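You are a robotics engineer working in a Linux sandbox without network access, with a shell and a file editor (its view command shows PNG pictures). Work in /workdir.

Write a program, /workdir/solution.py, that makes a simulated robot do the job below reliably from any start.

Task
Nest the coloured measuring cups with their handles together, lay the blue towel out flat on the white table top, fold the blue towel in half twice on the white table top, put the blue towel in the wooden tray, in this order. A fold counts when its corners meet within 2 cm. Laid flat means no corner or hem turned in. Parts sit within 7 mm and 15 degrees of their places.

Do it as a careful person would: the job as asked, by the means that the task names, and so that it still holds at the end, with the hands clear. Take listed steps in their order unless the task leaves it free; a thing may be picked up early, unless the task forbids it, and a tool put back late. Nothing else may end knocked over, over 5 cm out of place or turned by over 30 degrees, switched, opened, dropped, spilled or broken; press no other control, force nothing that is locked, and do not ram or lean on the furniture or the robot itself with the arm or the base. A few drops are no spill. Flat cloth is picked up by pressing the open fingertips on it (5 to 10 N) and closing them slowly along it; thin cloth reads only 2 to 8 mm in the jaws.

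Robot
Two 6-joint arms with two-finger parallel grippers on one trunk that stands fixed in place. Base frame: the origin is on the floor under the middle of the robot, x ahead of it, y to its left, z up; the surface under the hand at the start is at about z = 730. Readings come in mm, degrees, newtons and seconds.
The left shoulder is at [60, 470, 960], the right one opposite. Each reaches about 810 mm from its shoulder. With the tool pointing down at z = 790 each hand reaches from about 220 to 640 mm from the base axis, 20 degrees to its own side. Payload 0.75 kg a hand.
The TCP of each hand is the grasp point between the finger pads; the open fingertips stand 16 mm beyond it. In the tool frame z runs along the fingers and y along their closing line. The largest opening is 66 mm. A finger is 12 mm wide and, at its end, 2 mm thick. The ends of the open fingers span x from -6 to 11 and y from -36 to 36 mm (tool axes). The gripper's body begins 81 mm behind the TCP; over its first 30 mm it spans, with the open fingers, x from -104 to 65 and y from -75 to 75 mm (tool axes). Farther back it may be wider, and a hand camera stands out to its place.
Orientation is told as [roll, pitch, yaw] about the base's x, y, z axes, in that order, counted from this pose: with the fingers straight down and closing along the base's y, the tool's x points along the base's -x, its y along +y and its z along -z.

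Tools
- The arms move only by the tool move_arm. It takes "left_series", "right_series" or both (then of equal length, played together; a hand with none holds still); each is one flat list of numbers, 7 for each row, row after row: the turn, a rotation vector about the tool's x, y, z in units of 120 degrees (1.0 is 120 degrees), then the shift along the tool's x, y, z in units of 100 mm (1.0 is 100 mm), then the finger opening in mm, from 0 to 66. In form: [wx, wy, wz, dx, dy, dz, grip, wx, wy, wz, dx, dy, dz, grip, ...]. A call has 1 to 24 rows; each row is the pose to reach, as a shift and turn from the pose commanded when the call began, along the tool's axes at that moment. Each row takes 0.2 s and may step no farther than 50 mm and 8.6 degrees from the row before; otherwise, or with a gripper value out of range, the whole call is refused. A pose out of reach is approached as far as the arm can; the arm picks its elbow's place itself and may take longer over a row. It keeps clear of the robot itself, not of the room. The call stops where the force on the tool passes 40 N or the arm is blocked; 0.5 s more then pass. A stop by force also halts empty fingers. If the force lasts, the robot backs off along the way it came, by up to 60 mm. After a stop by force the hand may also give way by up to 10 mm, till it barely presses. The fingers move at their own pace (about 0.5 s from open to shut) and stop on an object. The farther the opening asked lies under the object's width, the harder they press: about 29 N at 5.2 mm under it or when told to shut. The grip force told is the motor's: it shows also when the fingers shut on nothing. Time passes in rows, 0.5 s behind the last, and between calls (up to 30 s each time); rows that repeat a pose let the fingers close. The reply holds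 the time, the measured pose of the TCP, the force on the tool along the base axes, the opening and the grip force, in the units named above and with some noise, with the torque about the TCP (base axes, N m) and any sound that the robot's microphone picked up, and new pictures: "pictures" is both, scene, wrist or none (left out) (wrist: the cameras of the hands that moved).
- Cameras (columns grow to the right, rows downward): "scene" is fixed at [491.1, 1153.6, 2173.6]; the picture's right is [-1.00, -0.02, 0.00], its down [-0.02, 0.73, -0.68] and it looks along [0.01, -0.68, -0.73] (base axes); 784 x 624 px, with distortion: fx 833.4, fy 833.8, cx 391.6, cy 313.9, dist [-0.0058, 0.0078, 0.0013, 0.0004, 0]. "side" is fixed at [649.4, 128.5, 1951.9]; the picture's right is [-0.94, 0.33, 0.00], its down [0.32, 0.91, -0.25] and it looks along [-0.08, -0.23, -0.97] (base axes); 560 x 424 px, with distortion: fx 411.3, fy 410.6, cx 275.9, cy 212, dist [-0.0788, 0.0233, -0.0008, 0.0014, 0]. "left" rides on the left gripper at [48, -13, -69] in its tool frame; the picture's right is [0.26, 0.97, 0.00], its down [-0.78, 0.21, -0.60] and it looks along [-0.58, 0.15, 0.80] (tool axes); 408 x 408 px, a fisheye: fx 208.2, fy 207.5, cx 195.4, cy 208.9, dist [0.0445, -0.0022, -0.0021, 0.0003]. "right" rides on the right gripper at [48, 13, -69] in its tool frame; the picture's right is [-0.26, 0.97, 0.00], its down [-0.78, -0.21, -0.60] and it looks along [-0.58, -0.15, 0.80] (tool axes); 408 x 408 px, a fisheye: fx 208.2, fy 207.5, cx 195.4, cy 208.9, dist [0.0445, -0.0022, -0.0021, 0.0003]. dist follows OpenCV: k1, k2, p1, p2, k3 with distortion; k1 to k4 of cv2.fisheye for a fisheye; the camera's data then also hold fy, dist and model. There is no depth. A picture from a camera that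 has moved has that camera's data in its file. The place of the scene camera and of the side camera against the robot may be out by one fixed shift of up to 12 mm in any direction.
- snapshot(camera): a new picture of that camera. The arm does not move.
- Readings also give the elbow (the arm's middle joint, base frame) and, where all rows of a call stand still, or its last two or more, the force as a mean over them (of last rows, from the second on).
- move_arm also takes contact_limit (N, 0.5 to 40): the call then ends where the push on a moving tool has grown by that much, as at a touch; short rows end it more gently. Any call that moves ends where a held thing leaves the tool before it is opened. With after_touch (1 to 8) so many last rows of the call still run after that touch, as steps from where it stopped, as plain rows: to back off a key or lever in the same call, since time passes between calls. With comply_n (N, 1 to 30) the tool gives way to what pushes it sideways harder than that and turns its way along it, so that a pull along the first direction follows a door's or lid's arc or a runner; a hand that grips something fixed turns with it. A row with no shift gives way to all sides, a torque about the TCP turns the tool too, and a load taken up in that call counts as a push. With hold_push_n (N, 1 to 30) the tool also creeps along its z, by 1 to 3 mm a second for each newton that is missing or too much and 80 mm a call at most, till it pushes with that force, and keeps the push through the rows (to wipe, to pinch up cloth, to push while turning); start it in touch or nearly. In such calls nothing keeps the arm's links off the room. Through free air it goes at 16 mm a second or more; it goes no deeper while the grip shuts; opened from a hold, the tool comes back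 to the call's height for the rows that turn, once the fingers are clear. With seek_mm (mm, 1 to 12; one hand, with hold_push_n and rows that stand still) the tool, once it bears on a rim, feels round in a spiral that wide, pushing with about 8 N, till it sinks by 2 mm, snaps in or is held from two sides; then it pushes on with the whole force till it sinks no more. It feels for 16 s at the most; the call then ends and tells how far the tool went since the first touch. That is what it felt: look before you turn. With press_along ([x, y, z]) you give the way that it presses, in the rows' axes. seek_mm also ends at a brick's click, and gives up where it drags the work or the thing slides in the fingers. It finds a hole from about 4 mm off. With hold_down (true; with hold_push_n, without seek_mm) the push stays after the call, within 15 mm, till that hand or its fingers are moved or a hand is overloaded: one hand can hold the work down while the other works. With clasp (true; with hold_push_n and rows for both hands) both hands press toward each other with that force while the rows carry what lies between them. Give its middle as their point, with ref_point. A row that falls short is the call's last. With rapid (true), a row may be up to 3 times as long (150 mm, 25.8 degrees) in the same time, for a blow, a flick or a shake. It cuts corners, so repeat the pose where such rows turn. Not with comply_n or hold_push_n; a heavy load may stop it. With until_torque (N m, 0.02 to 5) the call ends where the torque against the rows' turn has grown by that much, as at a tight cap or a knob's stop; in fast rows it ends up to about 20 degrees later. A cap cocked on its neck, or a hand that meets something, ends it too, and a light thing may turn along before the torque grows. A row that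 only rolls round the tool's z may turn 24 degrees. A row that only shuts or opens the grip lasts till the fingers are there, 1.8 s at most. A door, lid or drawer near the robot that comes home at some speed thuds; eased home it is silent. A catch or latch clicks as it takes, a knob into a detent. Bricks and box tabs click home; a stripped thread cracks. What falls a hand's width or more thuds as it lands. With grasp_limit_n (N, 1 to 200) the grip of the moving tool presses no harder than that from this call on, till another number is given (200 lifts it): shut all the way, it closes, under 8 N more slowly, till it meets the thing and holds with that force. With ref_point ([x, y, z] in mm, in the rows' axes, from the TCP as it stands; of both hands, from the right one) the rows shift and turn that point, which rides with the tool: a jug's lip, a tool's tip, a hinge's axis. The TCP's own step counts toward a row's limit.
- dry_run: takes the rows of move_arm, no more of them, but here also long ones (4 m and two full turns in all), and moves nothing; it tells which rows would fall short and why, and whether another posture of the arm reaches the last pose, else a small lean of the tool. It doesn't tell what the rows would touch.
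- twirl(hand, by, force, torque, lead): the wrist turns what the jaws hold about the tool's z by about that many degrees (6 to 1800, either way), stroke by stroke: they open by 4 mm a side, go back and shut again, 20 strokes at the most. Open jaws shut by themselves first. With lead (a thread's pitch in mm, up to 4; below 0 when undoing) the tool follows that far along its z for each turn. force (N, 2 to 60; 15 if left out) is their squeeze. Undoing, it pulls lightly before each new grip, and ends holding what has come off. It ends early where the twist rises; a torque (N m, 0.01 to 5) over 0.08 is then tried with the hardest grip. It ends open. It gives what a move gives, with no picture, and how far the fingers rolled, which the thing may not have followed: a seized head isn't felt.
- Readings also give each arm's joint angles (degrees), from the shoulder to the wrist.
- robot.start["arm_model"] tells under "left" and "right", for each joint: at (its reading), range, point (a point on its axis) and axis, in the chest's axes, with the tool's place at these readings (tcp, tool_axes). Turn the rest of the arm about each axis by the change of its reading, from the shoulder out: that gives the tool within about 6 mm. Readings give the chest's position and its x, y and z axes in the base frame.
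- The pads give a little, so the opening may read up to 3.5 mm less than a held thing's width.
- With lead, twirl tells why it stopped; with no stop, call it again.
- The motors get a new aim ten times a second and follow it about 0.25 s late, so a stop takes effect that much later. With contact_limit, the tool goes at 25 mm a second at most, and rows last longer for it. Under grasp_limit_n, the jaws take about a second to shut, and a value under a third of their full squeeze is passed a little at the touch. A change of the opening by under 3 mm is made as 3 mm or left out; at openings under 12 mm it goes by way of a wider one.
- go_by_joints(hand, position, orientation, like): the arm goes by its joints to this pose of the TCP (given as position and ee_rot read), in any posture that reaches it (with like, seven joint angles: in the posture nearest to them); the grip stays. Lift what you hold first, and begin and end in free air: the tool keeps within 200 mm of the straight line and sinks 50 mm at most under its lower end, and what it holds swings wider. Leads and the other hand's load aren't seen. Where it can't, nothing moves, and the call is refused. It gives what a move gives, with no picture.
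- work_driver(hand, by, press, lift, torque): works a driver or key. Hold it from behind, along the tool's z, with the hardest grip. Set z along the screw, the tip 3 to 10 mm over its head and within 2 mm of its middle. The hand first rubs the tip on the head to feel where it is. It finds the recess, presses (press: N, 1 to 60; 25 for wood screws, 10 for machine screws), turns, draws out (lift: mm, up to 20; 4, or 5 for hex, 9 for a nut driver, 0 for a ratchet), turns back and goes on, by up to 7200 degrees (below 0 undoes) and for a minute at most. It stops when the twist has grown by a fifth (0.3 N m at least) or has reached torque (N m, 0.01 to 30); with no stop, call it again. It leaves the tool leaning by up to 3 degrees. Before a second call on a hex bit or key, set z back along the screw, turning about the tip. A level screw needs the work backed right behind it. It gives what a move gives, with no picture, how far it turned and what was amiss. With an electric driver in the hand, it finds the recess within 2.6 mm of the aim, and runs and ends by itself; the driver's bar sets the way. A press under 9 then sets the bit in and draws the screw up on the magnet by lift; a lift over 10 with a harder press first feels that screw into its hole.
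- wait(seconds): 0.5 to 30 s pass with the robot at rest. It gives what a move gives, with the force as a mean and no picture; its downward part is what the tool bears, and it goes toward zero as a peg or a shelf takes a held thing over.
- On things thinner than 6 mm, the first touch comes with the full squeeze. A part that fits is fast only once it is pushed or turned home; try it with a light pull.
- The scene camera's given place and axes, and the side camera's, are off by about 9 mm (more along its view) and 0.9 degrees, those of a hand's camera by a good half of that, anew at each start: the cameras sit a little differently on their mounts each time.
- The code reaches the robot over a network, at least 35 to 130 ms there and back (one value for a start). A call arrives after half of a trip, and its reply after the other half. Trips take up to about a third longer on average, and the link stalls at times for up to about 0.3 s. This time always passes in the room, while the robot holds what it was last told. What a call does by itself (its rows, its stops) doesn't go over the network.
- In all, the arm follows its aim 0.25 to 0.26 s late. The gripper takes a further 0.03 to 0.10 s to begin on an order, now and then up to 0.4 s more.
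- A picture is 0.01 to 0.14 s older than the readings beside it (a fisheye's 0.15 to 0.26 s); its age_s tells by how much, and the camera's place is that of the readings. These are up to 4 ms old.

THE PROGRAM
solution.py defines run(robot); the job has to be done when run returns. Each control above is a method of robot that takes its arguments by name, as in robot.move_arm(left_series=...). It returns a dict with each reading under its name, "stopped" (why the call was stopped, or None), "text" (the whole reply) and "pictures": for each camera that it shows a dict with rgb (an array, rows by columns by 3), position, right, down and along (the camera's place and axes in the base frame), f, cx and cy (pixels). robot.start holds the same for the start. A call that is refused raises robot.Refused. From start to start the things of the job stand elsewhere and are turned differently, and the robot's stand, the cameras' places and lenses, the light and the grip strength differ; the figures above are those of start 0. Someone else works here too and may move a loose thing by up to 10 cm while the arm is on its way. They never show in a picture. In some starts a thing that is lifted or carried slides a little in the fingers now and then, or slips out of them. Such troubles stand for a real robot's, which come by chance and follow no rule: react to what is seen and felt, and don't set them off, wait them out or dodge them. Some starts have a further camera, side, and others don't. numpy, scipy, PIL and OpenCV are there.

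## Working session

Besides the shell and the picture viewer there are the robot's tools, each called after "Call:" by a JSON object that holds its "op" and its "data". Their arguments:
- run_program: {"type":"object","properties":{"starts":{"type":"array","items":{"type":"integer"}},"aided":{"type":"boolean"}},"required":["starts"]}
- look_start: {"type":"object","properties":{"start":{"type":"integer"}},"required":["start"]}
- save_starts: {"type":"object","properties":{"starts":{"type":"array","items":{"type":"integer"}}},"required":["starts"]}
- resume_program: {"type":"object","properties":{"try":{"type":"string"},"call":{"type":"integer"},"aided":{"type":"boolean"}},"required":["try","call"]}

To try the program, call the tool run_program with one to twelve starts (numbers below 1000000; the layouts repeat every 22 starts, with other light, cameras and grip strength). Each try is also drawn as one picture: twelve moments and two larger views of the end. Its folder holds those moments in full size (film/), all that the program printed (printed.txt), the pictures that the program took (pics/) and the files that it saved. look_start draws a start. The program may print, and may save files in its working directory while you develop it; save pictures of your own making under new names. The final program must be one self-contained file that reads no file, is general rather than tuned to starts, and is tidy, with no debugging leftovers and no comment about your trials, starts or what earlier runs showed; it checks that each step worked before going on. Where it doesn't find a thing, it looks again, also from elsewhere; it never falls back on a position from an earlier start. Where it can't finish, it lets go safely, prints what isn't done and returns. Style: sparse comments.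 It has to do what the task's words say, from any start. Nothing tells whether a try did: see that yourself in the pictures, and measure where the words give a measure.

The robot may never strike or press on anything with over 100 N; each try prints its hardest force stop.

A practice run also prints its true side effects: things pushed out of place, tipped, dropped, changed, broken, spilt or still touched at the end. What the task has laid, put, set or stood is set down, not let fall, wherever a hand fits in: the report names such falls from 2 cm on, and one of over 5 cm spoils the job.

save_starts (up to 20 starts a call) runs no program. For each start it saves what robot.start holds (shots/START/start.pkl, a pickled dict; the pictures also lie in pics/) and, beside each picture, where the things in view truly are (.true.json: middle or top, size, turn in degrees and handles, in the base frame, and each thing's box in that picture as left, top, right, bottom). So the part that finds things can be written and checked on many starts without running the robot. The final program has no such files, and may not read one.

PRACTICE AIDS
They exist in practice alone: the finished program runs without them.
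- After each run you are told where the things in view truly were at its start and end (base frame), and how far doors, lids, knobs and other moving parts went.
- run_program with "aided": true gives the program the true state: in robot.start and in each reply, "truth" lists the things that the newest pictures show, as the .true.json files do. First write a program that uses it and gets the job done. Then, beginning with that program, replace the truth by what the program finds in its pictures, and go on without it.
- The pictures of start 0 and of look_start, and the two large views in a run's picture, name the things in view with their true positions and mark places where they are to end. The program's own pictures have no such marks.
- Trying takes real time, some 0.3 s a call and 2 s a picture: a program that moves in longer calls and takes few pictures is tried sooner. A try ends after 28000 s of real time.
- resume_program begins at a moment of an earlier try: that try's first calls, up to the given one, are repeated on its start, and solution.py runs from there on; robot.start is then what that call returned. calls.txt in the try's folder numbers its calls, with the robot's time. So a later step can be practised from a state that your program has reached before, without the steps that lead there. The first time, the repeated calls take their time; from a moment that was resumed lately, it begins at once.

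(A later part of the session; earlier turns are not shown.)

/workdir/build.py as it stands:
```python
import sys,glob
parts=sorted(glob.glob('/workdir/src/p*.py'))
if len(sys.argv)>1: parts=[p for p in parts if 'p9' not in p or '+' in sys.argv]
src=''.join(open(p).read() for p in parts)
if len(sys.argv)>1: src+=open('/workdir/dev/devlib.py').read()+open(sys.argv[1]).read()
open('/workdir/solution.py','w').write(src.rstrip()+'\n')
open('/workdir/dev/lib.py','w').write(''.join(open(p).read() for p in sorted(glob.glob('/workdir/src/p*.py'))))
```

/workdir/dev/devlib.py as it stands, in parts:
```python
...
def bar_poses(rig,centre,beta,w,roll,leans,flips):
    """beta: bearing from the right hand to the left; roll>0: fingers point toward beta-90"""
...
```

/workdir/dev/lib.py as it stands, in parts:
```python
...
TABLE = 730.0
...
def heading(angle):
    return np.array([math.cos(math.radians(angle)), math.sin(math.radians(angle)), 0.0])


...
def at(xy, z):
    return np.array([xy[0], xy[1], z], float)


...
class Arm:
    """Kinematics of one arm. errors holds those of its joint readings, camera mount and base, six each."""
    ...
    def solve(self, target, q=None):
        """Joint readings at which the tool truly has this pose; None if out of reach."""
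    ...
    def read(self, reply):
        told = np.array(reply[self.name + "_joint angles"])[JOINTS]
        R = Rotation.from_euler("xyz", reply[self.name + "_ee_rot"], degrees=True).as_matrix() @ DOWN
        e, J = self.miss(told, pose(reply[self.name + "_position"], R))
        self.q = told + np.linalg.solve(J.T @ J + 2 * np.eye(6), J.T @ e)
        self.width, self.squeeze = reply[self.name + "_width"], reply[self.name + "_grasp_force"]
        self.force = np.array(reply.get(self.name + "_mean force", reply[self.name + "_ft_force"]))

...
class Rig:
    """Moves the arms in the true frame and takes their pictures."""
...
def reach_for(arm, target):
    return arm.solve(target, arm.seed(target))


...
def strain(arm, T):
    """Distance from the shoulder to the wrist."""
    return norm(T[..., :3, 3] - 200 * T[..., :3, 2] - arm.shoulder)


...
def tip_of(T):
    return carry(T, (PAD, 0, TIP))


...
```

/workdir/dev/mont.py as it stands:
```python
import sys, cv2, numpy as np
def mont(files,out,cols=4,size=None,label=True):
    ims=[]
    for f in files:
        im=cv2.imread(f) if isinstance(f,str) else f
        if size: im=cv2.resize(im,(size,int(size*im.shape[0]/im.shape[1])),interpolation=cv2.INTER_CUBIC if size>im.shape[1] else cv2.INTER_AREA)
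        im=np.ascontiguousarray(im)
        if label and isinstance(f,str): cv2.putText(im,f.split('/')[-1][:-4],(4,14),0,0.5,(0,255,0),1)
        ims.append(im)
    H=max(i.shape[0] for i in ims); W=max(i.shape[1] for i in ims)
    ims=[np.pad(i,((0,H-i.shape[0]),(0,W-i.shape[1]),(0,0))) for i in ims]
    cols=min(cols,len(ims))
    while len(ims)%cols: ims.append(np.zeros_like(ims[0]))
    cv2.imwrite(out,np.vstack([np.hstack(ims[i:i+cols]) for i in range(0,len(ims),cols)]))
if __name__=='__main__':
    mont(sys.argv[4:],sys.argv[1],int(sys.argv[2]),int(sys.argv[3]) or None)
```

```bash
cd /workdir; cat dev/devlib.py; echo ------; cat dev/e14.py; echo ------; cat tmp/fake.py
```

```text
import pickle, time, copy
np.set_printoptions(precision=1, suppress=True, linewidth=200)
class Rec:
    def __init__(s, robot):
        s.rig=None; s.base=0; s.robot=robot; s.start=robot.start; s.Refused=robot.Refused; s.log=[('start',{},robot.start)]; s.last=robot.start; s.t=robot.start.get('t',0)
    def __getattr__(s,name):
        f=getattr(s.robot,name)
        def g(**kw):
            t0=time.time(); r=f(**kw); r['wall']=time.time()-t0; r['arms']=copy.deepcopy([a.__dict__ for a in s.rig.arms]) if s.rig else None; s.log.append((name,kw,r)); s.last=r; s.t=r.get('t',s.t); r.get('stopped') and print('STOP',r['stopped'][:60]); return r
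        return g
    def save(s): print('wall',round(sum(r.get('wall',0) for _,_,r in s.log[1:])),'pics',round(sum(r.get('wall',0) for n,_,r in s.log[1:] if n=='snapshot')),'sim',round(s.t-s.start['t'])); pickle.dump(s.log,open('log.pkl','wb'))
def towel_truth(rec,cam='side'):
    r=rec.snapshot(camera=cam)
    for o in r.get('truth',[]) if isinstance(r.get('truth'),list) else r.get('truth',{}).get('things',[]):
        if 'towel' in o['name']: return o
def things(r):
    t=r.get('truth',[]); return t['things'] if isinstance(t,dict) else t
def true_cups(truth):
    out={}
    D=[120,90,82,70,61,52,39]
    for o in truth:
        if 'measure' in o['name']:
            i=int(np.argmin([abs(o['size'][1]-d) for d in D])); a=math.radians(o['yaw'])
            out[i]=np.array([o['centre'][0]-25*math.cos(a),o['centre'][1]-25*math.sin(a),o['yaw'],*o['foot_top_z'],o['tilt']])
    return out
def keep(obj,name='state.pkl'):
    rig=obj.rig; rb=rig.robot; rig.robot=None
    d=dict(arms=[a.__dict__ for a in rig.arms],cups=[{k:v for k,v in c.__dict__.items() if k not in('pinches','stations')} for c in obj.cups],bare=obj.bare)
    pickle.dump(d,open(name,'wb')); rig.robot=rb
def restore(rec,path):
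    d=pickle.load(open(path,'rb'))
    rig=Rig.__new__(Rig); rig.robot=rec; rig.stopped=None; rig.arms=[]
    for a in d['arms']:
        arm=Arm.__new__(Arm); arm.__dict__.update(a); rig.arms.append(arm)
    rig.left,rig.right=rig.arms; rec.rig=rig
    return rig,d
def gauge(run):
    d=pickle.load(open(f'/workdir/runs/{run}/survey.pkl','rb')); s=int(run.split('start')[1])%22
    import json,glob
    tr={}
    for f in glob.glob(f'/workdir/shots/{s}/pics/*.true.json'):
        t=json.load(open(f)); tr.update(true_cups(t['things'] if isinstance(t,dict) else t))
    ks=[k for k in tr if d['cups'][k]['pose'] is not None]
    A=np.array([tr[k][:2] for k in ks]); B=np.array([d['cups'][k]['pose'][:2,3] for k in ks])
    a,b=A-A.mean(0),B-B.mean(0); th=math.atan2((a[:,0]*b[:,1]-a[:,1]*b[:,0]).sum(),(a*b).sum())
    G=pose((0,0,0),turn(UP*math.degrees(th))); G[:2,3]=B.mean(0)-G[:2,:2]@A.mean(0)
    return G
def tw(rec,G,label='',cam='side'):
    o=towel_truth(rec,cam)
    if o is None: print(label,'towel not in view'); return None
    c=carry(G,o['own_corners']); print(label,'call',len(rec.log)-1+rec.base,c.round().astype(int).tolist(),'open',o['lies_open'],'top',o['top_z'],{k:v for k,v in o.items() if k not in('name','centre','corners','top_z','own_corners','lies_open','box')} or ''); return c
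def keep_rig(rig,name='state.pkl',**extra):
    pickle.dump(dict(arms=[a.__dict__ for a in rig.arms],**extra),open(name,'wb'))

def pinch(rig,poses,opening=40,depth=2,rows=10):
    for a in poses: a.grip=opening
    rig.follow({a:[shifted(T,UP*40),shifted(T,UP*12)] for a,T in poses.items()},step=20)
    rig.follow({a:[shifted(T,-UP*depth)] for a,T in poses.items()},step=4)
    for a,T in poses.items(): print(' pressed',a.name,a.tool()[:3,3]-T[:3,3],a.force)
    rig.fingers(list(poses),0,rows)
    for a,T in poses.items(): print(' shut',a.name,a.tool()[:3,3]-T[:3,3],a.force,a.width)
    rig.follow({a:[shifted(T,UP*30)] for a,T in poses.items()},step=8)
    for a,T in poses.items(): print(' lifted',a.name,a.force,a.width)
def tip_pose(xy,yaw,lean=0,toward=None): return hand_pose(at(xy,TABLE),yaw,lean,toward)@pose((-PAD,0,-TIP))
def pinch2(rig,poses,opening=40,push=7,rows=10,quiet=False):
    for a in poses: a.grip=opening
    rig.follow({a:[shifted(T,UP*40),shifted(T,UP*14)] for a,T in poses.items()},step=20)
    rig.follow({a:[shifted(T,UP*2)] for a,T in poses.items()},step=4)
    s=''.join(f' touch {a.name} {a.tool()[:3,3]-T[:3,3]} {a.force}' for a,T in poses.items())
    for a in poses: a.way=np.zeros(6)
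    rig.send({a:[a.aims([a.goal],push*k/3)[0] for k in (1,2,3,3,3)] for a in poses})
    s+=''.join(f' pressed {a.tool()[:3,3]-T[:3,3]} {a.force}' for a,T in poses.items())
    try: rig.fingers(list(poses),0,5)
    except Trouble as e: s+=' '+str(e)[14:50]
    s+=''.join(f' shut {a.tool()[:3,3]-T[:3,3]} {a.force} w {a.width} g {a.squeeze}' for a,T in poses.items())
    if not quiet: print(s)
    return all(a.width>0.7 for a in poses)

def resume(rec,run,call):
    """call: number in calls.txt of that run"""
    log=pickle.load(open(f'/workdir/runs/{run}/log.pkl','rb'))
    total=int(open(f'/workdir/runs/{run}/calls.txt').read().strip().split('\n')[-1].split()[0]); i=call-(total-(len(log)-1)); assert i>0
    rig=Rig.__new__(Rig); rig.robot=rec; rig.stopped=None; rig.arms=[]
    for a in log[i][2]['arms']:
        arm=Arm.__new__(Arm); arm.__dict__.update(a); rig.arms.append(arm)
    rig.left,rig.right=rig.arms; rec.rig=rig; rec.base=call
    if 'left_width' in log[i][2]: rig.note(log[i][2])
    return rig
def touch_pose(xy,yaw,lean=0):
    return hand_pose(at(xy,TABLE+6*abs(math.sin(math.radians(lean)))),yaw,lean)@pose((-PAD,0,-TIP))
def easy_pose(arm,xy,yaw,slack=0,leans=(0,10,-10,20,-20,30,-30,40,-40)):
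    opts=[]
    for dy in range(-slack,slack+1,15):
        for flip in (0,180):
            for lean in leans:
                T=touch_pose(xy,yaw+dy+flip,lean); q=reach_for(arm,T)
                if q is not None and arm.room(q)>3 and q[4]>12 and reach_for(arm,shifted(T,UP*60)) is not None:
                    opts.append((abs(lean)+0.5*abs(dy)+0.05*abs(q[5])+0.5*max(0,strain(arm,T)-540),T,(yaw+dy+flip,lean)))
    o=min(opts,key=lambda o:o[0]); print(' pose',arm.name,o[2]); return o[1]
def blueness(v):
    im=v.image; return (im[...,2]-im[...,0])/(im[...,2]+im[...,0]+0.1)
def wedge_at(v,xy,rad=12):
    s=np.arange(-80,81,1.0); P=np.stack(np.meshgrid(xy[0]+s,xy[1]+s,[TABLE+1]),-1)[:,:,0]
    m=np.uint8(sample(blueness(v),v.project(P))>0.075)
    m=np.float32(cv2.morphologyEx(m,cv2.MORPH_CLOSE,cv2.getStructuringElement(cv2.MORPH_ELLIPSE,(27,27))))
    k=np.arange(-40,41.); X,Y=np.meshgrid(k,k); r=np.hypot(X,Y); A=np.degrees(np.arctan2(Y,X)); best=(-9,)
    near=np.hypot(*np.meshgrid(s,s))<=rad
    for a in range(0,360,5):
        d=np.abs(wrap(A-a)); i=(d<45)&(r<40); o=(d>45)&(d<120)&(r<40)
        sc=np.where(near,cv2.filter2D(m,-1,np.float32(i/i.sum()-o/o.sum())),-9); j=np.unravel_index(sc.argmax(),sc.shape)
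        if sc[j]>best[0]: best=(sc[j],P[j][:2],a)
    print(' wedge',round(best[0],2),best[1],best[2],'off truth',best[1]-xy[:2]); return best[1],best[2]
def look_at(rig,arm,xy,height=130):
    az=bearing(at(xy,0)-arm.shoulder)
    for lean in (0,10,20,30,40):
        T=hand_pose(at(xy,TABLE+height)-heading(az)*(height*math.tan(math.radians(lean))*0.3-10),az,lean); q=reach_for(arm,T)
        if q is not None and strain(arm,T)<560: break
    arm.grip=OPEN; go(rig,arm,T); return balance(rig.look(arm))
def grab(rig,arm,xy,inset=34,opening=50):
    for attempt in range(3):
        p,a=wedge_at(look_at(rig,arm,xy),xy,12+15*attempt)
        T=easy_pose(arm,p+inset*heading(a)[:2],a,90)
        go(rig,arm,shifted(T,UP*60))
        if pinch2(rig,{arm:T},opening): return T
        rig.fingers([arm],40); rig.move(arm,shifted(T,UP*60)); rig.jump(arm,arm.goal); inset+=5
    raise Trouble('no grab')
def both(x,w,z,yc=-100,yl=-90,yr=90,lean=0,tl=None,tr=None): return hand_pose((x,yc+w/2,z),yl,lean,tl),hand_pose((x,yc-w/2,z),yr,lean,tr)
def run2(rig,seq,**k): rig.follow({rig.left:[s[0] for s in seq],rig.right:[s[1] for s in seq]},**k)
def overview(rig,x=430,yc=-100):
    rig.left.grip=rig.right.grip=OPEN
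    run2(rig,[(hand_pose((x+10,yc+190,940),-45,12),hand_pose((x+20,yc-190,940),45,0,0))]); rig.note(rig.robot.wait(seconds=0.5))
    return [rig.robot.snapshot(camera=n) for n in ('left','right')]
def drag(rig,arm,xy,to,yaw,push=5,opening=16,step=10):
    xy,to=np.array(xy,float),np.array(to,float)
    far=max((xy,to),key=lambda p:norm(p-arm.shoulder[:2]))
    T=easy_pose(arm,far,yaw,90); A=shifted(T,at(xy-far,0)); B=shifted(T,at(to-far,0))
    arm.grip=opening; go(rig,arm,shifted(A,UP*60)); rig.move(arm,shifted(A,UP*14),step=25); rig.move(arm,shifted(A,UP*2),step=4)
    n=math.ceil(norm(to-xy)/step); qs=[arm.goal]
    for s in np.arange(1,n+1)/n: qs.append(arm.solve(shifted(blend(A,B,s),UP*2),qs[-1]))
    arm.way=np.zeros(6)
    rig.send({arm:arm.aims([qs[0]]*2+qs[1:],push)}); print(' dragged',arm.tool()[:3,3]-B[:3,3],arm.force)
    rig.move(arm,shifted(B,UP*15),shifted(B,UP*70),step=25)
def sides(c): print('   sides',[round(norm(c[i]-c[(i+1)%4])) for i in range(4)],'diag',round(norm(c[0]-c[2])),round(norm(c[1]-c[3])))
def report(rig): print('   ',*[f'{a.name} {tip_of(a.tool())} err {a.tool()[:3,3]-a.wanted()[:3,3]} w {a.width} g {a.squeeze} f {a.force};' for a in rig.arms])
def hover(rig,poses,h=70):
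    rig.travel({a:reach_for(a,shifted(T,UP*h)) for a,T in poses.items()})
def pair(rig,x,w,z,yc,yl=-45,yr=45): return outstretched(rig.left,np.array([x,yc+w/2,z]),yl),outstretched(rig.right,np.array([x,yc-w/2,z]),yr)
def look2(rig,x=360,yc=-100):
    L,R=rig.arms; L.grip=R.grip=OPEN; run2(rig,[(hand_pose((x,yc+140,960),-45,8),hand_pose((x,yc-140,960),45,8))]); rig.note(rig.robot.wait(seconds=0.5))
    return [rig.robot.snapshot(camera=n) for n in ('left','right')]

def shots(rig,*names):
    rig.note(rig.robot.wait(seconds=0.5))
    for n in names: rig.robot.snapshot(camera=n)
def meets(c): print('   meet 0-3',(c[0]-c[3]).round(),'1-2',(c[1]-c[2]).round(),'0-1',(c[0]-c[1]).round(),'3-2',(c[3]-c[2]).round())

def bar_poses(rig,centre,beta,w,roll,leans,flips):
    """beta: bearing from the right hand to the left; roll>0: fingers point toward beta-90"""
    out={}
    for a,s,lean,flip in zip(rig.arms,(1,-1),leans,flips):
        p=np.array(centre,float)+s*w/2*heading(beta); T=fingertips(p,beta+90+s*90+flip,lean,beta+90+s*90)
        T=pose(p)@pose((0,0,0),turn(-roll*heading(beta)))@pose(-p)@T
        while p[2]>TABLE+5 and strain(a,T)>565: T=pose(p)@pose((0,0,0),turn(heading(bearing(p-a.shoulder)-90)))@pose(-p)@T
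        out[a]=T
    return out
def bar_path(rig,seq,**k): rig.follow({a:[s[a] for s in seq] for a in rig.arms},**k)
------

def run(robot):
    rec=Rec(robot)
    try:
        rig=resume(rec,'025_start0',415); G=gauge('010_start0'); L,R=rig.arms
        w=norm(tip_of(L.wanted())-tip_of(R.wanted())); th=8; d=heading(-th); n=heading(90-th); H=np.array([440,-90,0])-146*d
        def pr(s,z): return [outstretched(a,H+s*d+k*w/2*n+UP*(TABLE+z),-k*45-th) for a,k in ((L,1),(R,-1))]
        run2(rig,[pr(375,310)]); run2(rig,[pr(*p) for p in ((369,255),(349,242),(279,235),(159,135),(54,30),(41,3))],step=20)
        rub(rig,{L:shifted(L.wanted(),-25*heading(-45-th)),R:shifted(R.wanted(),-25*heading(45-th))},55,5); rise(rig,[L,R])
        look2(rig); c=tw(rec,G,'flat'); sides(c); c[:,2]=TABLE
        m=c.mean(0); b=bearing(c[2]+c[3]-c[0]-c[1]); w=252
        B=lambda p,z,b,roll,l: bar_poses(rig,at(p,TABLE+z),b,w,roll,l,(0,180))
        l=(33,-28); P=B(m,0,b,0,l); print([strain(a,T) for a,T in P.items()]); hover(rig,P); alight(rig,P,50); rub(rig,P,0); report(rig); e=tw(rec,G,'shut'); print('   moved',(e-c).round().tolist())
        b2=82; d=heading(b2-90); F=np.array([335,-72,0]); l2=(10,-5)
        bar_path(rig,[B(m,10,b,0,l),B(m,40,b,0,l),B(m,215,b,0,l),B(F+190*d,225,125,10,(25,-15)),B(F+255*d,220,b2,15,l2)],step=20); report(rig); shots(rig,'scene'); meets(tw(rec,G,'up'))
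        bar_path(rig,[B(F+s*d,z,b2,r,l2) for s,z,r in((250,188,15),(220,165,15),(160,140,20),(75,65,25),(20,10,28))],step=15); report(rig)
        rig.fingers([L,R],22); rig.follow({a:[shifted(a.wanted(),-15*d+UP*15),shifted(a.wanted(),-25*d+UP*70)] for a in P},step=15)
        look2(rig,400,-70); c=tw(rec,G,'released'); meets(c)
    finally: rec.save()
------
"""kinematic dry run of solution.py: python3 fake.py RUN ; replies echo the aims, snapshots echo the last of that camera"""
import sys,pickle,os,numpy as np
os.chdir('/workdir/tmp')
g={}; exec(open('/workdir/solution.py').read(),g)
log=pickle.load(open(f'/workdir/runs/{sys.argv[1]}/log.pkl','rb'))
base=[r for n,k,r in log if 'left_width' in r][-1]
class F:
    Refused=Exception; start=dict(base); n=0; t=0
    def rep(s):
        r=dict(base); r['stopped']=None; r['t']=s.t; return r
    def move_arm(s,**k): s.t+=0.7+0.2*len(k.get('left_series',k.get('right_series')))/7; return s.rep()
    def go_by_joints(s,**k): s.t+=1; return s.rep()
    def wait(s,seconds): s.t+=seconds+0.6; return s.rep()
    def snapshot(s,camera):
        c=[r for n,k,r in log if n=='snapshot' and k['camera']==camera]; return dict(c[-1] if c else {})
g['Rec'].save=lambda s:print('sim',round(F.o.t))
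if len(sys.argv)>2:
    seq=eval(sys.argv[2]); 
    def tw(rec,G,label='',cam='side'): return np.array(seq.pop(0) if len(seq)>1 else seq[0],float)
    g['tw']=tw
F.o=F(); g['run'](F.o)
```

```bash
cd /workdir; cat dev/e13.py; cat dev/e12.py; cat dev/e11.py; cat dev/e5.py; python3 -c "
import pickle
s=pickle.load(open('shots/0/start.pkl','rb'))
print(s['arm_model']['left']['range'],s['arm_model']['right']['range'])"; cat tmp/hs.py
```

```text
def run(robot):
    rec=Rec(robot)
    try:
        rig=resume(rec,'033_start0',440); G=gauge('010_start0'); L,R=rig.arms
        c=tw(rec,G,'c'); c[:,2]=TABLE
        b=bearing(c[0]+c[3]-c[1]-c[2])+90; m=c.mean(0)+75*heading(b); w=112; print(b,m)
        B=lambda p,z,b,roll,l=(34,6): bar_poses(rig,at(p,TABLE+z),b,w,roll,l,(0,180))
        P=B(m,0,b,0); hover(rig,P); alight(rig,P,66); rub(rig,P,24,3); d=tw(rec,G,'first'); print('   moved',(d-c).round().tolist())
        rig.follow({a:[shifted(T,UP*h) for h in (8,11)] for a,T in P.items()}); rig.fingers([L,R],48); rig.follow({a:[shifted(T,UP*h) for h in (8,5,3,2)] for a,T in P.items()}); shots(rig,'right')
        rub(rig,P,0,3); report(rig); shots(rig,'right'); d=tw(rec,G,'shut'); print('   moved',(d-c).round().tolist())
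        d=heading(45); E=np.array([400,-100,0])
        bar_path(rig,[B(m,10,b,0),B(m,80,b,0),B(m,200,b,0),B(E+225*d,215,135,25,(32,8))],step=20); report(rig); shots(rig,'left','right','scene'); meets(tw(rec,G,'up'))
        bar_path(rig,[B(E+s*d,z,135,r,(32,8)) for s,z,r in((220,180,25),(195,150,25),(135,125,25),(60,65,25),(0,12,28))],step=15); report(rig); shots(rig,'left','right','scene'); meets(tw(rec,G,'down'))
        rig.fingers([L,R],30); rig.follow({a:[shifted(a.wanted(),-25*d+UP*15),shifted(a.wanted(),-40*d+UP*70)] for a in P},step=15)
        look2(rig,400,-40); meets(tw(rec,G,'released'))
    finally: rec.save()

def run(robot):
    rec=Rec(robot)
    try:
        rig=resume(rec,'025_start0',427); G=gauge('010_start0'); L,R=rig.arms
        c=tw(rec,G,'c'); c[:,2]=TABLE; m=c.mean(0); b=bearing(c[0]+c[3]-c[1]-c[2]); w=386
        B=lambda p,z,b,roll: bar_poses(rig,at(p,TABLE+z),b,w,roll,(0,0),(0,0))
        P=B(m,0,b,0); hover(rig,P); alight(rig,P,50); rub(rig,P,0); report(rig)
        b2=78; d=heading(b2-90); F=np.array([410,-85,0])-73*d
        bar_path(rig,[B(m,10,b,0),B(m,40,b,0),B(m,110,b,0),B(F+185*d,150,b2,10)],step=20)
        bar_path(rig,[B(F+s*d,z,b2,r) for s,z,r in((175,125,10),(145,105,15),(105,80,20),(55,35,25),(20,10,28))],step=15); report(rig)
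        rig.fingers([L,R],22); rig.follow({a:[shifted(a.wanted(),-15*d+UP*15),shifted(a.wanted(),-25*d+UP*70)] for a in P},step=15)
        look2(rig,360); c=tw(rec,G,'released'); meets(c); c[:,2]=TABLE
        b=bearing(c[0]+c[3]-c[1]-c[2])+90; m=c.mean(0)+71*heading(b); w=120; print(b,m)
        B=lambda p,z,b,roll,l=(32,6): bar_poses(rig,at(p,TABLE+z),b,w,roll,l,(0,180))
        P=B(m,0,b,0); print([strain(a,T) for a,T in P.items()]); hover(rig,P); alight(rig,P,66); report(rig); rub(rig,P,0,3); report(rig); shots(rig,'left','right'); d=tw(rec,G,'shut'); print('   moved',(d-c).round().tolist())
        bar_path(rig,[B(m,10,b,0),B(m,80,b,0)],step=15); report(rig); shots(rig,'left','right','scene'); meets(tw(rec,G,'lifting'))
        d=heading(45); E=np.array([400,-100,0])
        bar_path(rig,[B(m,230,b,0),B(E+225*d,225,135,25,(32,8))],step=20); report(rig); shots(rig,'left','right','scene'); meets(tw(rec,G,'up'))
        bar_path(rig,[B(E+s*d,z,135,r,(32,8)) for s,z,r in((220,190,25),(195,165,25),(135,140,25),(60,70,25),(0,12,28))],step=15); report(rig); shots(rig,'left','right','scene'); meets(tw(rec,G,'down'))
        rig.fingers([L,R],30); rig.follow({a:[shifted(a.wanted(),-20*d+UP*15),shifted(a.wanted(),-30*d+UP*70)] for a in P},step=15)
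        look2(rig,400,-40); meets(tw(rec,G,'released'))
    finally: rec.save()

def run(robot):
    rec=Rec(robot)
    try:
        rig=resume(rec,'031_start0',493); G=gauge('010_start0'); L,R=rig.arms
        c=tw(rec,G,'c'); P={R:fingertips(np.array([436,-196,TABLE]),10)}; park(rig,L)
        hover(rig,P); alight(rig,P,64); shots(rig,'right'); rub(rig,P,0,4); report(rig); shots(rig,'right'); d=tw(rec,G,'shut'); print('   moved',(d-c).round().tolist())
        def way(pts,**k): rig.move(R,*[fingertips(np.array([x,y,TABLE+z]),yaw,lean,yaw+90) for x,y,z,yaw,lean in pts],**k)
        way([(436,-196,10,10,0),(436,-190,80,10,0),(430,-100,200,10,0),(430,-100,260,10,0)],step=20); report(rig); shots(rig,'right','scene'); meets(tw(rec,G,'up'))
        way([(560,-400,260,-60,10),(700,-498,250,-90,30)],step=25); shots(rig,'right','scene'); meets(tw(rec,G,'over'))
        way([(690,-498,200,-90,30),(640,-498,170,-90,30),(540,-498,100,-90,35),(455,-498,22,-90,38)],step=15); report(rig); shots(rig,'right','scene'); meets(tw(rec,G,'down'))
        rig.fingers([R],24); rig.move(R,shifted(R.wanted(),(-20,0,20)),shifted(R.wanted(),(-40,0,70)),step=15)
        R.grip=OPEN; way([(500,-498,200,0,0)]); shots(rig,'right'); c=tw(rec,G,'released'); meets(c)
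    finally: rec.save()

def run(robot):
    rec=Rec(robot)
    try:
        rig=resume(rec,'024_start0',409); G=gauge('010_start0'); L,R=rig.arms
        c=tw(rec,G,'c'); d={L:-52,R:38}; P={L:fingertips(at(c[3],TABLE)+34*heading(d[L]),d[L]),R:fingertips(at(c[2],TABLE)+34*heading(d[R]),d[R])}
        hover(rig,P); alight(rig,P,50); report(rig); rub(rig,{a:shifted(T,UP*2+22*heading(d[a])) for a,T in P.items()},0); report(rig); rise(rig,[L,R]); report(rig)
        w=norm(tip_of(L.wanted())-tip_of(R.wanted())); print(w); yc=-100
        run2(rig,[pair(rig,400,w,930,yc),pair(rig,560,w,1040,yc),pair(rig,660,w,1040,yc)]); tw(rec,G,'curtain'); report(rig); rec.snapshot(camera='scene')
        run2(rig,[pair(rig,650,w,985,yc),pair(rig,630,w,972,yc),pair(rig,560,w,965,yc),pair(rig,440,w,865,yc),pair(rig,335,w,760,yc),pair(rig,322,w,733,yc)],step=20); sides(tw(rec,G,'down')); report(rig)
        rub(rig,{L:shifted(L.wanted(),-25*heading(-45)),R:shifted(R.wanted(),-25*heading(45))},55,5); report(rig); rise(rig,[L,R])
        look2(rig); sides(tw(rec,G,'released'))
    finally: rec.save()
[[-175.0, 175.0], [-104.0, 70.0], [0.0, 0.0], [2.0, 178.0], [-175.0, 175.0], [-105.0, 126.0], [-175.0, 175.0]] [[-175.0, 175.0], [-104.0, 70.0], [0.0, 0.0], [2.0, 178.0], [-175.0, 175.0], [-105.0, 126.0], [-175.0, 175.0]]
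import sys,pickle; sys.path.insert(0,'/workdir/dev')
import numpy as np, cv2
from mont import mont
# hs.py RUN cams cols size [a b]
d='/workdir/runs/'+sys.argv[1]; cams=sys.argv[2].split(','); cols=int(sys.argv[3]); size=int(sys.argv[4])
L=pickle.load(open(f'{d}/log.pkl','rb')); ims=[]
S=[(j,k['camera'],r) for j,(n,k,r) in enumerate(L) if n=='snapshot' and k['camera'] in cams]
a,b=(int(sys.argv[5]),int(sys.argv[6])) if len(sys.argv)>5 else (0,len(S))
for i,(j,c,r) in list(enumerate(S))[a:b]:
    im=np.ascontiguousarray(r['pictures'][c]['rgb'][...,::-1])
    if c=='scene': im=np.ascontiguousarray(im[90:450,230:590])
    if c=='side': im=np.ascontiguousarray(im[60:380,130:450])
    cv2.putText(im,f'{i} c{j} {c}',(4,18),0,0.6,(0,255,0),2); ims.append(im)
print(len(S)); mont(ims,'/workdir/tmp/m.png',cols,size)
```

```bash
cd /workdir; cat > tmp/k1.py <<'E'
import sys; sys.argv=['x']
exec(open('/workdir/dev/lib.py').read()); exec(open('/workdir/dev/devlib.py').read())
log=pickle.load(open('/workdir/runs/025_start0/log.pkl','rb'))
rig=Rig.__new__(Rig); rig.arms=[]
for a in log[-1][2]['arms']:
    arm=Arm.__new__(Arm); arm.__dict__.update(a); rig.arms.append(arm)
L,R=rig.left,rig.right=rig.arms
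def show(seq):
    q={a:None for a in rig.arms}
    for P in seq:
        s=''
        for a,T in P.items():
            qq=reach_for(a,T) if q[a] is None else a.solve(T,q[a]); q[a]=qq
            s+=f' {a.name[0]} {tip_of(T).round()} wr {(T[:3,3]-200*T[:3,2]).round()} s {strain(a,T):.0f} q {None if qq is None else qq[2:].round()}'
        print(s)
E
cat > tmp/k2.py <<'E'
exec(open('/workdir/tmp/k1.py').read())
m=np.array([440,-90,0.]); b=172; w=252
for flips in ((0,0),):
    B=lambda p,z,b,roll,l: bar_poses(rig,at(p,TABLE+z),b,w,roll,l,flips)
    l=(33,-28); b2=82; d=heading(b2-90); F=np.array([335,-72,0]); l2=(10,-5)
    show([B(m,0,b,0,l),B(m,40,b,0,l),B(m,215,b,0,l),B(F+190*d,225,125,10,(25,-15)),B(F+255*d,220,b2,15,l2)]+[B(F+s*d,z,b2,r,l2) for s,z,r in((250,188,15),(220,165,15),(160,140,20),(75,65,25),(20,10,28))])
E
python3 tmp/k2.py
```

```text
 l [315. -72. 733.] wr [202. -56. 915.] s 547 q [ 63. -37.  50.  93.] r [ 565. -108.  733.] wr [463. -93. 921.] s 553 q [  60.  -26.   46. -114.]
 l [315. -72. 773.] wr [202. -56. 955.] s 545 q [ 64. -35.  53.  90.] r [ 565. -108.  773.] wr [463. -93. 961.] s 552 q [  61.  -25.   49. -116.]
 l [315. -72. 948.] wr [ 199.  -51. 1127.] s 564 q [ 56. -30.  70.  77.] r [ 565. -108.  948.] wr [ 452. -101. 1130.] s 565 q [  54.  -20.   64. -125.]
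 l [451.   5. 957.] wr [ 372.   57. 1150.] s 551 q [62. -7. 58.  2.] r [ 595. -202.  956.] wr [ 507. -188. 1152.] s 563 q [ 55. -12.  69. -90.]
 l [604.  18. 951.] wr [ 481.  121. 1093.] s 563 q [ 56.   4.  30. -58.] r [ 570. -232.  951.] wr [ 515. -205. 1156.] s 562 q [ 56. -10.  78. -53.]
 l [600.  18. 919.] wr [ 484.  115. 1072.] s 564 q [ 55.   4.  32. -58.] r [ 565. -232.  919.] wr [ 513. -203. 1125.] s 551 q [ 61. -10.  73. -51.]
 l [570.  22. 896.] wr [ 475.  104. 1070.] s 564 q [ 55.   3.  41. -55.] r [ 535. -227.  896.] wr [ 483. -199. 1102.] s 522 q [ 72. -11.  66. -47.]
 l [511.  31. 871.] wr [ 444.   75. 1070.] s 562 q [ 57.  -2.  55. -49.] r [ 476. -219.  870.] wr [ 406. -188. 1071.] s 460 q [ 93. -18.  54. -34.]
 l [426.  42. 796.] wr [343.  89. 988.] s 475 q [ 89. -18.  29. -29.] r [ 392. -207.  795.] wr [ 305. -174.  989.] s 386 q [112. -35.  39.  -4.]
 l [372.  50. 741.] wr [278.  98. 928.] s 432 q [101. -45.  19.   4.] r [ 337. -200.  740.] wr [ 241. -165.  929.] s 356 q [119. -49.  35.  21.]
```

```bash
cd /workdir; for r in 028 029 030 031 032 033 034; do echo == $r; cut -c1-260 runs/${r}_start0/printed.txt | head -30; done
```

```text
== 028
c call 428 [[570, 119, 731], [577, -309, 731], [284, -315, 734], [279, 116, 731]] open 1.0 top 738.0 
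    left [425.6  94.2 733.3] err [ 1.3 -1.5  1.3] w 49.9 g 0.1 f [-4.4  4.   2.3]; right [ 431.8 -288.4  733.8] err [1.7 1.4 1.8] w 49.9 g 0.1 f [-4.5 -3.2  3.5];
STOP stopped in row 12 (left hand): the held thing left the tool;
    left [425.8  93.5 732.4] err [ 1.4 -2.1  2.4] w 2.3 g 28.7 f [-2.7  3.5  6.1]; right [ 433.1 -288.7  733.2] err [2.9 1.1 3.2] w 2.1 g 29.6 f [ 1.5  0.3 11.1];
    left [481.7  93.7 894.8] err [ 1.5 -1.6 13.8] w 2.3 g 28.5 f [ 1.  -1.4 -2.4]; right [ 481.5 -290.   886.3] err [ 1.4 -0.3  5.2] w 2.1 g 29.2 f [ 0.6  1.1 -3.9];
top call 438 [[482, 120, 768], [488, -307, 758], [484, -312, 756], [475, 119, 768]] open 0.11 top 912.0 
   meet 0-3 [7. 1. 0.] 1-2 [4. 5. 2.] 0-1 [ -6. 427.  10.] 3-2 [ -9. 431.  12.]
    left [319.6  89.9 755.2] err [ 4.4 -5.5 11.2] w 2.3 g 29.1 f [0.2 0.4 2.5]; right [ 320.4 -284.3  752.2] err [5.1 5.3 8.2] w 2.1 g 29.0 f [1.5 1.3 2.7];
down call 444 [[446, 121, 732], [448, -313, 732], [447, -314, 731], [441, 121, 731]] open 0.49 top 768.0 
   meet 0-3 [5. 0. 1.] 1-2 [1. 1. 1.] 0-1 [ -2. 434.   0.] 3-2 [ -6. 435.   0.]
open call 446 [[447, 120, 732], [449, -312, 732], [447, -314, 731], [442, 121, 731]] open 0.5 top 758.0 
   meet 0-3 [ 5. -1.  1.] 1-2 [2. 2. 1.] 0-1 [ -2. 432.   0.] 3-2 [ -5. 435.   0.]
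released call 452 [[447, 120, 732], [449, -312, 732], [447, -314, 731], [442, 121, 731]] open 0.52 top 744.0 
   meet 0-3 [ 5. -1.  1.] 1-2 [2. 2. 1.] 0-1 [ -2. 432.   0.] 3-2 [ -5. 435.   0.]
STOP stopped in row 5 (right hand): the force on the tool passed 
wall 134 pics 20 sim 34
Traceback (most recent call last):
  File "solution.py", line 1158, in run
    hover(rig,P); alight(rig,P,60); report(rig); rub(rig,P,0); report(rig); shots(rig,'right')
                  ~~~~~~^^^^^^^^^^
  File "solution.py", line 982, in alight
    rig.follow({arm: [shifted(T, UP * h) for h in (45, 28, 16, 11, 7, 4, 2)] for arm, T in poses.items()})
    ~~~~~~~~~~^^^^^^^^^^^^^^^^^^^^^^^^^^^^^^^^^^^^^^^^^^^^^^^^^^^^^^^^^^^^^^^^^^^^^^^^^^^^^^^^^^^^^^^^^^^^
  File "solution.py", line 340, in follow
    self.send({arm: arm.aims(qs[1:]) for arm, qs in goals.items()})
    ~~~~~~~~~^^^^^^^^^^^^^^^^^^^^^^^^^^^^^^^^^^^^^^^^^^^^^^^^^^^^^^
== 029
c call 455 [[447, 120, 732], [449, -312, 732], [447, -314, 731], [442, 121, 731]] open 0.52 top 744.0 
    left [331.4  41.3 926.6] err [  2.1   0.6 -18.7] w 66.0 g 0.1 f [ 0.4 -1.  -3.2]; right [ 331.9 -241.2  936.3] err [ 2.5 -0.7 -9. ] w 66.0 g 0.0 f [ 0.7  0.7 -3.1];
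    left [296.4 332.6 983.5] err [-1.4  1.3 -2.1] w 66.0 g 0.1 f [ 4.5 -3.   0.9]; right [374.7 -95.1 733.9] err [0.7 1.4 2. ] w 60.1 g 0.1 f [-4.3 -6.   2.7];
STOP stopped in row 7 (right hand): the held thing left the tool;
    left [296.4 332.3 983.5] err [-1.4  1.  -2.1] w 66.0 g 0.1 f [-1.9 -0.5  0. ]; right [375.3 -96.6 733.2] err [ 1.4 -0.1  3.2] w 1.8 g 29.3 f [-0.9 -2.8 17.1];
lifting call 468 [[443, 84, 731], [444, -273, 732], [438, -294, 731], [434, 102, 731]] open 0.44 top 824.0 
   meet 0-3 [  9. -18.   0.] 1-2 [ 7. 21.  1.] 0-1 [ -2. 357.  -1.] 3-2 [ -4. 396.   0.]
    left [296.5 332.2 983.5] err [-1.2  1.  -2. ] w 66.0 g 0.0 f [ 0.4 -0.6 -1.4]; right [374.8 -96.8 948.2] err [ 0.8 -0.2 -1.8] w 1.8 g 28.9 f [ 0.3 -0.1 -3.3];
up call 473 [[425, -85, 738], [399, -104, 740], [392, -170, 731], [399, -35, 731]] open 0.13 top 964.0 
   meet 0-3 [ 26. -50.   7.] 1-2 [ 7. 66.  9.] 0-1 [26. 19. -2.] 3-2 [  7. 135.   0.]
    left [296.5 332.3 983.7] err [-1.2  1.  -1.8] w 66.0 g 0.1 f [-0.6 -0.6 -0.3]; right [ 420.  -194.4  750.6] err [0.  0.6 2.7] w 1.8 g 28.9 f [0.8 0.4 2.7];
down call 479 [[477, 15, 731], [428, -50, 731], [420, -87, 731], [362, 43, 731]] open 0.25 top 783.0 
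   meet 0-3 [115. -28.   0.] 1-2 [ 8. 37.  0.] 0-1 [49. 65.  0.] 3-2 [-58. 130.   0.]
released call 486 [[478, 15, 731], [429, -49, 731], [420, -87, 731], [362, 44, 731]] open 0.26 top 783.0 
   meet 0-3 [116. -29.   0.] 1-2 [ 9. 38.  0.] 0-1 [49. 64.  0.] 3-2 [-58. 131.   0.]
wall 174 pics 21 sim 40
== 030
mid hard call 456 [[447, 120, 732], [449, -312, 732], [447, -314, 731], [442, 121, 731]] open 0.52 top 744.0 
   width 2.1 [ 1.9 -1.1 33.1]
  shut call 462 [[444, 104, 733], [446, -297, 733], [444, -303, 731], [440, 111, 731]] open 0.47 top 759.0 
   moved [[-3.0, -16.0, 1.0], [-3.0, 15.0, 1.0], [-3.0, 11.0, 0.0], [-2.0, -10.0, 0.0]]
mid soft call 465 [[445, 100, 732], [447, -316, 733], [445, -323, 731], [441, 104, 731]] open 0.49 top 747.0 
   width 3.1 [-1.2 -1.2 12.2]
  shut call 471 [[443, 87, 732], [447, -292, 733], [444, -305, 731], [439, 89, 731]] open 0.45 top 782.0 
   moved [[-2.0, -13.0, 0.0], [-0.0, 24.0, 0.0], [-1.0, 18.0, 0.0], [-2.0, -15.0, 0.0]]
F edge call 474 [[443, 92, 732], [450, -314, 732], [445, -329, 731], [439, 94, 731]] open 0.49 top 752.0 
   width 10.7 [-0.9 -0.8 15. ]
  shut call 480 [[428, 86, 732], [438, -307, 732], [433, -322, 731], [425, 89, 731]] open 0.46 top 761.0 
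   moved [[-15.0, -6.0, 0.0], [-12.0, 7.0, 0.0], [-12.0, 7.0, 0.0], [-14.0, -5.0, 0.0]]
O edge call 483 [[432, 92, 732], [438, -311, 732], [432, -325, 731], [429, 94, 731]] open 0.48 top 752.0 
   width 12.0 [ 0.4 -1.9 21.1]
  shut call 489 [[440, 80, 732], [449, -293, 732], [444, -309, 731], [437, 82, 731]] open 0.46 top 758.0 
   moved [[8.0, -12.0, 0.0], [11.0, 18.0, 0.0], [12.0, 16.0, 0.0], [8.0, -12.0, 0.0]]
across F call 492 [[438, 86, 732], [442, -313, 732], [434, -330, 731], [436, 87, 731]] open 0.49 top 752.0 
   width 4.4 [ 0.   0.6 19.8]
  shut call 498 [[439, 86, 732], [417, -319, 732], [410, -333, 731], [436, 87, 731]] open 0.46 top 761.0 
   moved [[1.0, 0.0, 0.0], [-25.0, -6.0, 0.0], [-24.0, -3.0, 0.0], [0.0, 0.0, 0.0]]
end call 501 [[439, 86, 732], [446, -313, 732], [441, -328, 731], [436, 87, 731]] open 0.48 top 751.0 
wall 390 pics 24 sim 100
== 031
c call 455 [[447, 120, 732], [449, -312, 732], [447, -314, 731], [442, 121, 731]] open 0.52 top 744.0 
first call 460 [[441, 106, 732], [441, -294, 732], [440, -295, 731], [437, 109, 731]] open 0.46 top 773.0 
   moved [[-6.0, -14.0, 0.0], [-8.0, 18.0, 0.0], [-7.0, 19.0, 0.0], [-5.0, -12.0, 0.0]]
again call 466 [[441, 106, 732], [441, -294, 732], [440, -295, 731], [437, 109, 731]] open 0.47 top 765.0 
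   moved [[-6.0, -14.0, 0.0], [-8.0, 18.0, 0.0], [-7.0, 19.0, 0.0], [-5.0, -12.0, 0.0]]
    left [295.4 332.8 983.8] err [-2.4  1.6 -1.7] w 66.0 g 0.0 f [ 1.5 -2.6 -1. ]; right [379.3 -94.3 733.5] err [1.3 2.2 3.5] w 2.9 g 28.6 f [-3.3 -4.   8. ];
second call 470 [[433, 90, 733], [425, -265, 733], [423, -272, 731], [429, 96, 731]] open 0.41 top 783.0 
   moved [[-14.0, -30.0, 1.0], [-23.0, 47.0, 1.0], [-23.0, 42.0, 0.0], [-13.0, -25.0, 0.0]]
lifting call 475 [[432, 59, 732], [414, -236, 733], [412, -243, 731], [428, 64, 731]] open 0.34 top 857.0 
   meet 0-3 [ 4. -5.  1.] 1-2 [2. 7. 2.] 0-1 [ 18. 295.  -1.] 3-2 [ 15. 307.   0.]
    left [295.2 333.  984.1] err [-2.6  1.8 -1.4] w 66.0 g 0.2 f [ 1.3 -1.1 -0.6]; right [378.  -96.9 928.7] err [ 0.1 -0.4 -1.3] w 2.9 g 29.3 f [ 0.3  0.5 -4. ];
up call 480 [[427, -74, 744], [398, -117, 749], [400, -105, 734], [405, -76, 731]] open 0.08 top 971.0 
   meet 0-3 [22.  2. 13.] 1-2 [ -2. -12.  15.] 0-1 [29. 43. -5.] 3-2 [ 5. 29. -3.]
    left [295.4 333.1 984.4] err [-2.4  1.9 -1.1] w 66.0 g 0.0 f [ 2.  -2.2 -0.3]; right [ 420.7 -193.4  748.7] err [0.6 1.6 0.9] w 2.9 g 29.2 f [1.4 1.  2.3];
down call 486 [[462, 2, 731], [444, -47, 733], [441, -6, 731], [440, 4, 731]] open 0.25 top 779.0 
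   meet 0-3 [22. -2.  0.] 1-2 [  3. -41.   2.] 0-1 [18. 49. -2.] 3-2 [-1. 10.  0.]
released call 493 [[463, 2, 731], [444, -47, 733], [442, -6, 731], [440, 4, 731]] open 0.26 top 761.0 
   meet 0-3 [23. -2.  0.] 1-2 [  2. -41.   2.] 0-1 [19. 49. -2.] 3-2 [-2. 10.  0.]
wall 234 pics 30 sim 49
== 032
c call 494 [[463, 2, 731], [444, -47, 733], [442, -6, 731], [440, 4, 731]] open 0.26 top 761.0 
    left [295.8 332.2 985.4] err [-2.   0.9 -0.1] w 66.0 g 0.1 f [ 2.1 -1.4 -0.4]; right [ 439.8 -195.   734.8] err [3.6 0.9 4.8] w 4.7 g 29.1 f [3.  0.1 7.9];
shut call 503 [[470, -26, 731], [448, -60, 733], [443, -23, 731], [443, -14, 731]] open 0.23 top 774.0 
   moved [[7.0, -28.0, 0.0], [4.0, -13.0, 0.0], [1.0, -17.0, 0.0], [3.0, -18.0, 0.0]]
    left [295.6 332.3 985.6] err [-2.1  1.   0.1] w 66.0 g 0.0 f [ 1.9 -1.1  0. ]; right [429.4 -99.5 990. ] err [-0.7  0.5  0. ] w 3.6 g 29.4 f [-7.9 -7.7 -4.5];
up call 508 [[481, -81, 823], [449, -117, 819], [455, -86, 808], [448, -85, 809]] open 0.07 top 1028.0 
   meet 0-3 [33.  4. 14.] 1-2 [ -6. -31.  11.] 0-1 [32. 36.  4.] 3-2 [-7.  1.  1.]
over call 513 [[713, -547, 817], [682, -499, 807], [720, -526, 801], [724, -515, 803]] open 0.1 top 1014.0 
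   meet 0-3 [-11. -32.  14.] 1-2 [-38.  27.   6.] 0-1 [ 31. -48.  10.] 3-2 [ 4. 11.  2.]
    left [295.6 332.6 986.4] err [-2.1  1.3  0.9] w 66.0 g 0.0 f [ 0.8 -0.1 -1.7]; right [ 456.5 -498.5  759. ] err [ 1.5 -0.5  3.3] w 3.4 g 28.9 f [ 2.9 -1.   2.9];
down call 519 [[624, -549, 737], [630, -497, 749], [635, -516, 746], [637, -513, 748]] open 0.23 top 787.0 
   meet 0-3 [-13. -36. -11.] 1-2 [-5. 19.  3.] 0-1 [ -6. -52. -12.] 3-2 [2. 3. 2.]
released call 525 [[624, -550, 737], [630, -497, 748], [635, -516, 745], [637, -513, 747]] open 0.24 top 780.0 
   meet 0-3 [-13. -37. -10.] 1-2 [-5. 19.  3.] 0-1 [ -6. -53. -11.] 3-2 [2. 3. 2.]
wall 239 pics 26 sim 43
== 033
c call 428 [[570, 119, 731], [577, -309, 731], [284, -315, 734], [279, 116, 731]] open 1.0 top 738.0 
    left [425.4  94.1 732. ] err [ 0.7 -1.7  2. ] w 3.1 g 6.1 f [ 0.5 -2.3 17.1]; right [ 432.1 -288.7  733.2] err [2.2 1.3 3.2] w 3.1 g 8.7 f [-0.7  0.7 18.4];
    left [396.8 115.2 737.5] err [-1.4  0.4 -2.5] w 2.9 g 5.3 f [ 1.8 -1.6  1.6]; right [ 318.8 -261.3  742.7] err [0.8 1.3 2.7] w 2.6 g 7.0 f [1.4 0.9 2.4];
released call 440 [[530, 111, 732], [442, -312, 732], [439, -313, 731], [527, 113, 731]] open 0.52 top 743.0 
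   meet 0-3 [ 3. -2.  1.] 1-2 [3. 1. 1.] 0-1 [ 88. 423.   0.] 3-2 [ 88. 426.   0.]
168.25548460283125 [414.7 -86.  730. ]
[np.float64(555.2811757592928), np.float64(571.3015559750976)]
    left [355.9 -75.5 736.2] err [ 0.  -1.6  1. ] w 66.0 g 0.0 f [-2.8  8.8  4.6]; right [475.  -96.6 735. ] err [1.5 1.6 2.4] w 66.0 g 0.0 f [-5.8 -4.2  3.5];
    left [356.2 -74.8 736. ] err [ 0.3 -0.9  2.8] w 3.1 g 29.2 f [-0.1  2.4  6.7]; right [474.  -98.1 735.3] err [0.5 0.1 4.7] w 11.2 g 29.0 f [-6.7 -5.3  2.2];
shut call 447 [[532, 82, 731], [443, -294, 732], [440, -295, 731], [527, 87, 731]] open 0.47 top 751.0 
   moved [[2.0, -29.0, 1.0], [1.0, 18.0, 2.0], [1.0, 18.0, 1.0], [0.0, -26.0, 1.0]]
    left [355.3 -74.2 813. ] err [-0.6 -0.4 -0.1] w 3.1 g 29.2 f [-0.4  0.5 -4. ]; right [474.2 -99.3 809.8] err [ 0.9 -0.9 -0.8] w 11.2 g 28.7 f [ 0.6  0.2 -3.6];
lifting call 453 [[534, 42, 731], [446, -264, 732], [443, -265, 731], [527, 51, 731]] open 0.4 top 828.0 
   meet 0-3 [ 7. -9.  0.] 1-2 [3. 1. 1.] 0-1 [ 87. 306.  -1.] 3-2 [ 83. 316.   0.]
    left [514.6 100.8 954.8] err [-1.   0.1 -3. ] w 3.1 g 29.0 f [ 5.4 -7.1  1. ]; right [599.2  17.6 953.9] err [-1.7  1.4 -1.5] w 11.2 g 29.4 f [-8.4 -5.4  0.1];
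up call 459 [[618, -3, 776], [601, 12, 753], [538, 33, 731], [546, 69, 731]] open 0.08 top 969.0 
   meet 0-3 [ 72. -72.  45.] 1-2 [ 63. -21.  22.] 0-1 [ 17. -15.  23.] 3-2 [ 8. 36.  0.]
    left [357.3 -58.7 745.5] err [ 0.8 -0.1  0.7] w 3.1 g 28.8 f [-3.3  8.2  2.5]; right [ 441.9 -142.7  740.6] err [-0.1  0.1 -2.1] w 11.2 g 29.3 f [1.7 0.9 0.4];
down call 465 [[594, -33, 731], [525, -22, 731], [545, 37, 731], [543, 69, 746]] open 0.3 top 761.0 
   meet 0-3 [  51. -102.  -15.] 1-2 [-20. -59.   0.] 0-1 [ 69. -11.   0.] 3-2 [-2. 32. 15.]
released call 472 [[594, -33, 731], [525, -22, 731], [545, 37, 731], [543, 69, 747]] open 0.31 top 761.0 
   meet 0-3 [  51. -102.  -16.] 1-2 [-20. -59.   0.] 0-1 [ 69. -11.   0.] 3-2 [-2. 32. 16.]
wall 337 pics 34 sim 73
== 034
c call 441 [[530, 111, 732], [442, -312, 732], [439, -313, 731], [527, 113, 731]] open 0.52 top 743.0 
168.25548460283125 [410.8 -85.2 730. ]
first call 445 [[527, 88, 732], [448, -291, 732], [445, -291, 731], [524, 90, 731]] open 0.47 top 751.0 
   moved [[-3.0, -23.0, 2.0], [6.0, 21.0, 2.0], [6.0, 22.0, 1.0], [-3.0, -23.0, 1.0]]
STOP stopped in row 9 (right hand): the held thing left the tool;
    left [356.5 -75.7 736. ] err [ 0.5 -1.8  2.6] w 3.1 g 29.3 f [-1.1  3.3  9.1]; right [467.5 -93.9 734.1] err [1.8 2.6 3.5] w 4.4 g 29.0 f [ 1.5  1.2 12.3];
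shut call 457 [[531, 59, 732], [442, -278, 732], [440, -279, 731], [528, 61, 731]] open 0.43 top 766.0 
   moved [[1.0, -52.0, 2.0], [1.0, 34.0, 2.0], [2.0, 34.0, 1.0], [1.0, -52.0, 1.0]]
    left [518.   97.8 946.1] err [-0.5  0.  -1.7] w 2.9 g 28.7 f [ 7.1 -6.6  0.2]; right [596.2  19.2 944.3] err [-2.   0.2 -1.1] w 4.2 g 29.7 f [-7.8 -6.3  0.2];
up call 463 [[634, 1, 797], [592, 26, 747], [594, 25, 745], [631, 0, 784]] open 0.08 top 970.0 
   meet 0-3 [ 3.  1. 13.] 1-2 [-2.  1.  2.] 0-1 [ 42. -25.  50.] 3-2 [ 37. -25.  39.]
    left [359.8 -60.4 744.7] err [ 0.5  1.  -0. ] w 2.9 g 28.8 f [-2.4  8.5  3.9]; right [ 440.  -138.6  740.3] err [ 0.7  1.4 -2.4] w 4.9 g 29.3 f [3.2 3.4 2.6];
down call 469 [[584, -51, 731], [529, -20, 737], [566, 6, 748], [581, -46, 731]] open 0.28 top 768.0 
   meet 0-3 [ 3. -5.  0.] 1-2 [-37. -26. -11.] 0-1 [ 55. -31.  -6.] 3-2 [ 15. -52. -17.]
released call 476 [[585, -51, 731], [530, -20, 737], [566, 6, 748], [581, -46, 731]] open 0.3 top 752.0 
   meet 0-3 [ 4. -5.  0.] 1-2 [-36. -26. -11.] 0-1 [ 55. -31.  -6.] 3-2 [ 15. -52. -17.]
wall 147 pics 18 sim 45
```

```bash
cd /workdir; sed -i 's/roll,l,(0,180))/roll,l,(0,0))/' dev/e14.py; python3 build.py dev/e14.py; python3 tmp/fake.py 025_start0 "[[[614,103,731],[555,-323,731],[266,-283,731],[325,143,731]]]" 2>&1 | tail -8 | cut -c1-200
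```

```text
[np.float64(547.5651236198696), np.float64(553.0179482588434)]
    left [359.5  39.9 945.3] err [ 50.3 111.5 213.2] w 65.8 g 0.0 f [-5.1  7.2 -1.9]; right [ 357.3 -240.3  945.4] err [-198.3 -133.9  215.7] w 66.0 g 0.0 f [ 2.2  1.4 -2.4];
   moved [[0.0, 0.0, 1.0], [0.0, 0.0, 1.0], [0.0, 0.0, 1.0], [0.0, 0.0, 1.0]]
    left [359.5  39.9 945.3] err [-235.7   17.    -1.3] w 65.8 g 0.0 f [-5.1  7.2 -1.9]; right [ 357.3 -240.3  945.4] err [-208.9  -11.9   -4.1] w 66.0 g 0.0 f [ 2.2  1.4 -2.4];
   meet 0-3 [289. -40.   0.] 1-2 [289. -40.   0.] 0-1 [ 59. 426.   0.] 3-2 [ 59. 426.   0.]
    left [359.5  39.9 945.3] err [ -5.3 -11.5 206.1] w 65.8 g 0.0 f [-5.1  7.2 -1.9]; right [ 357.3 -240.3  945.4] err [ 26.7 -45.1 207.1] w 66.0 g 0.0 f [ 2.2  1.4 -2.4];
   meet 0-3 [289. -40.   0.] 1-2 [289. -40.   0.] 0-1 [ 59. 426.   0.] 3-2 [ 59. 426.   0.]
sim 47
```

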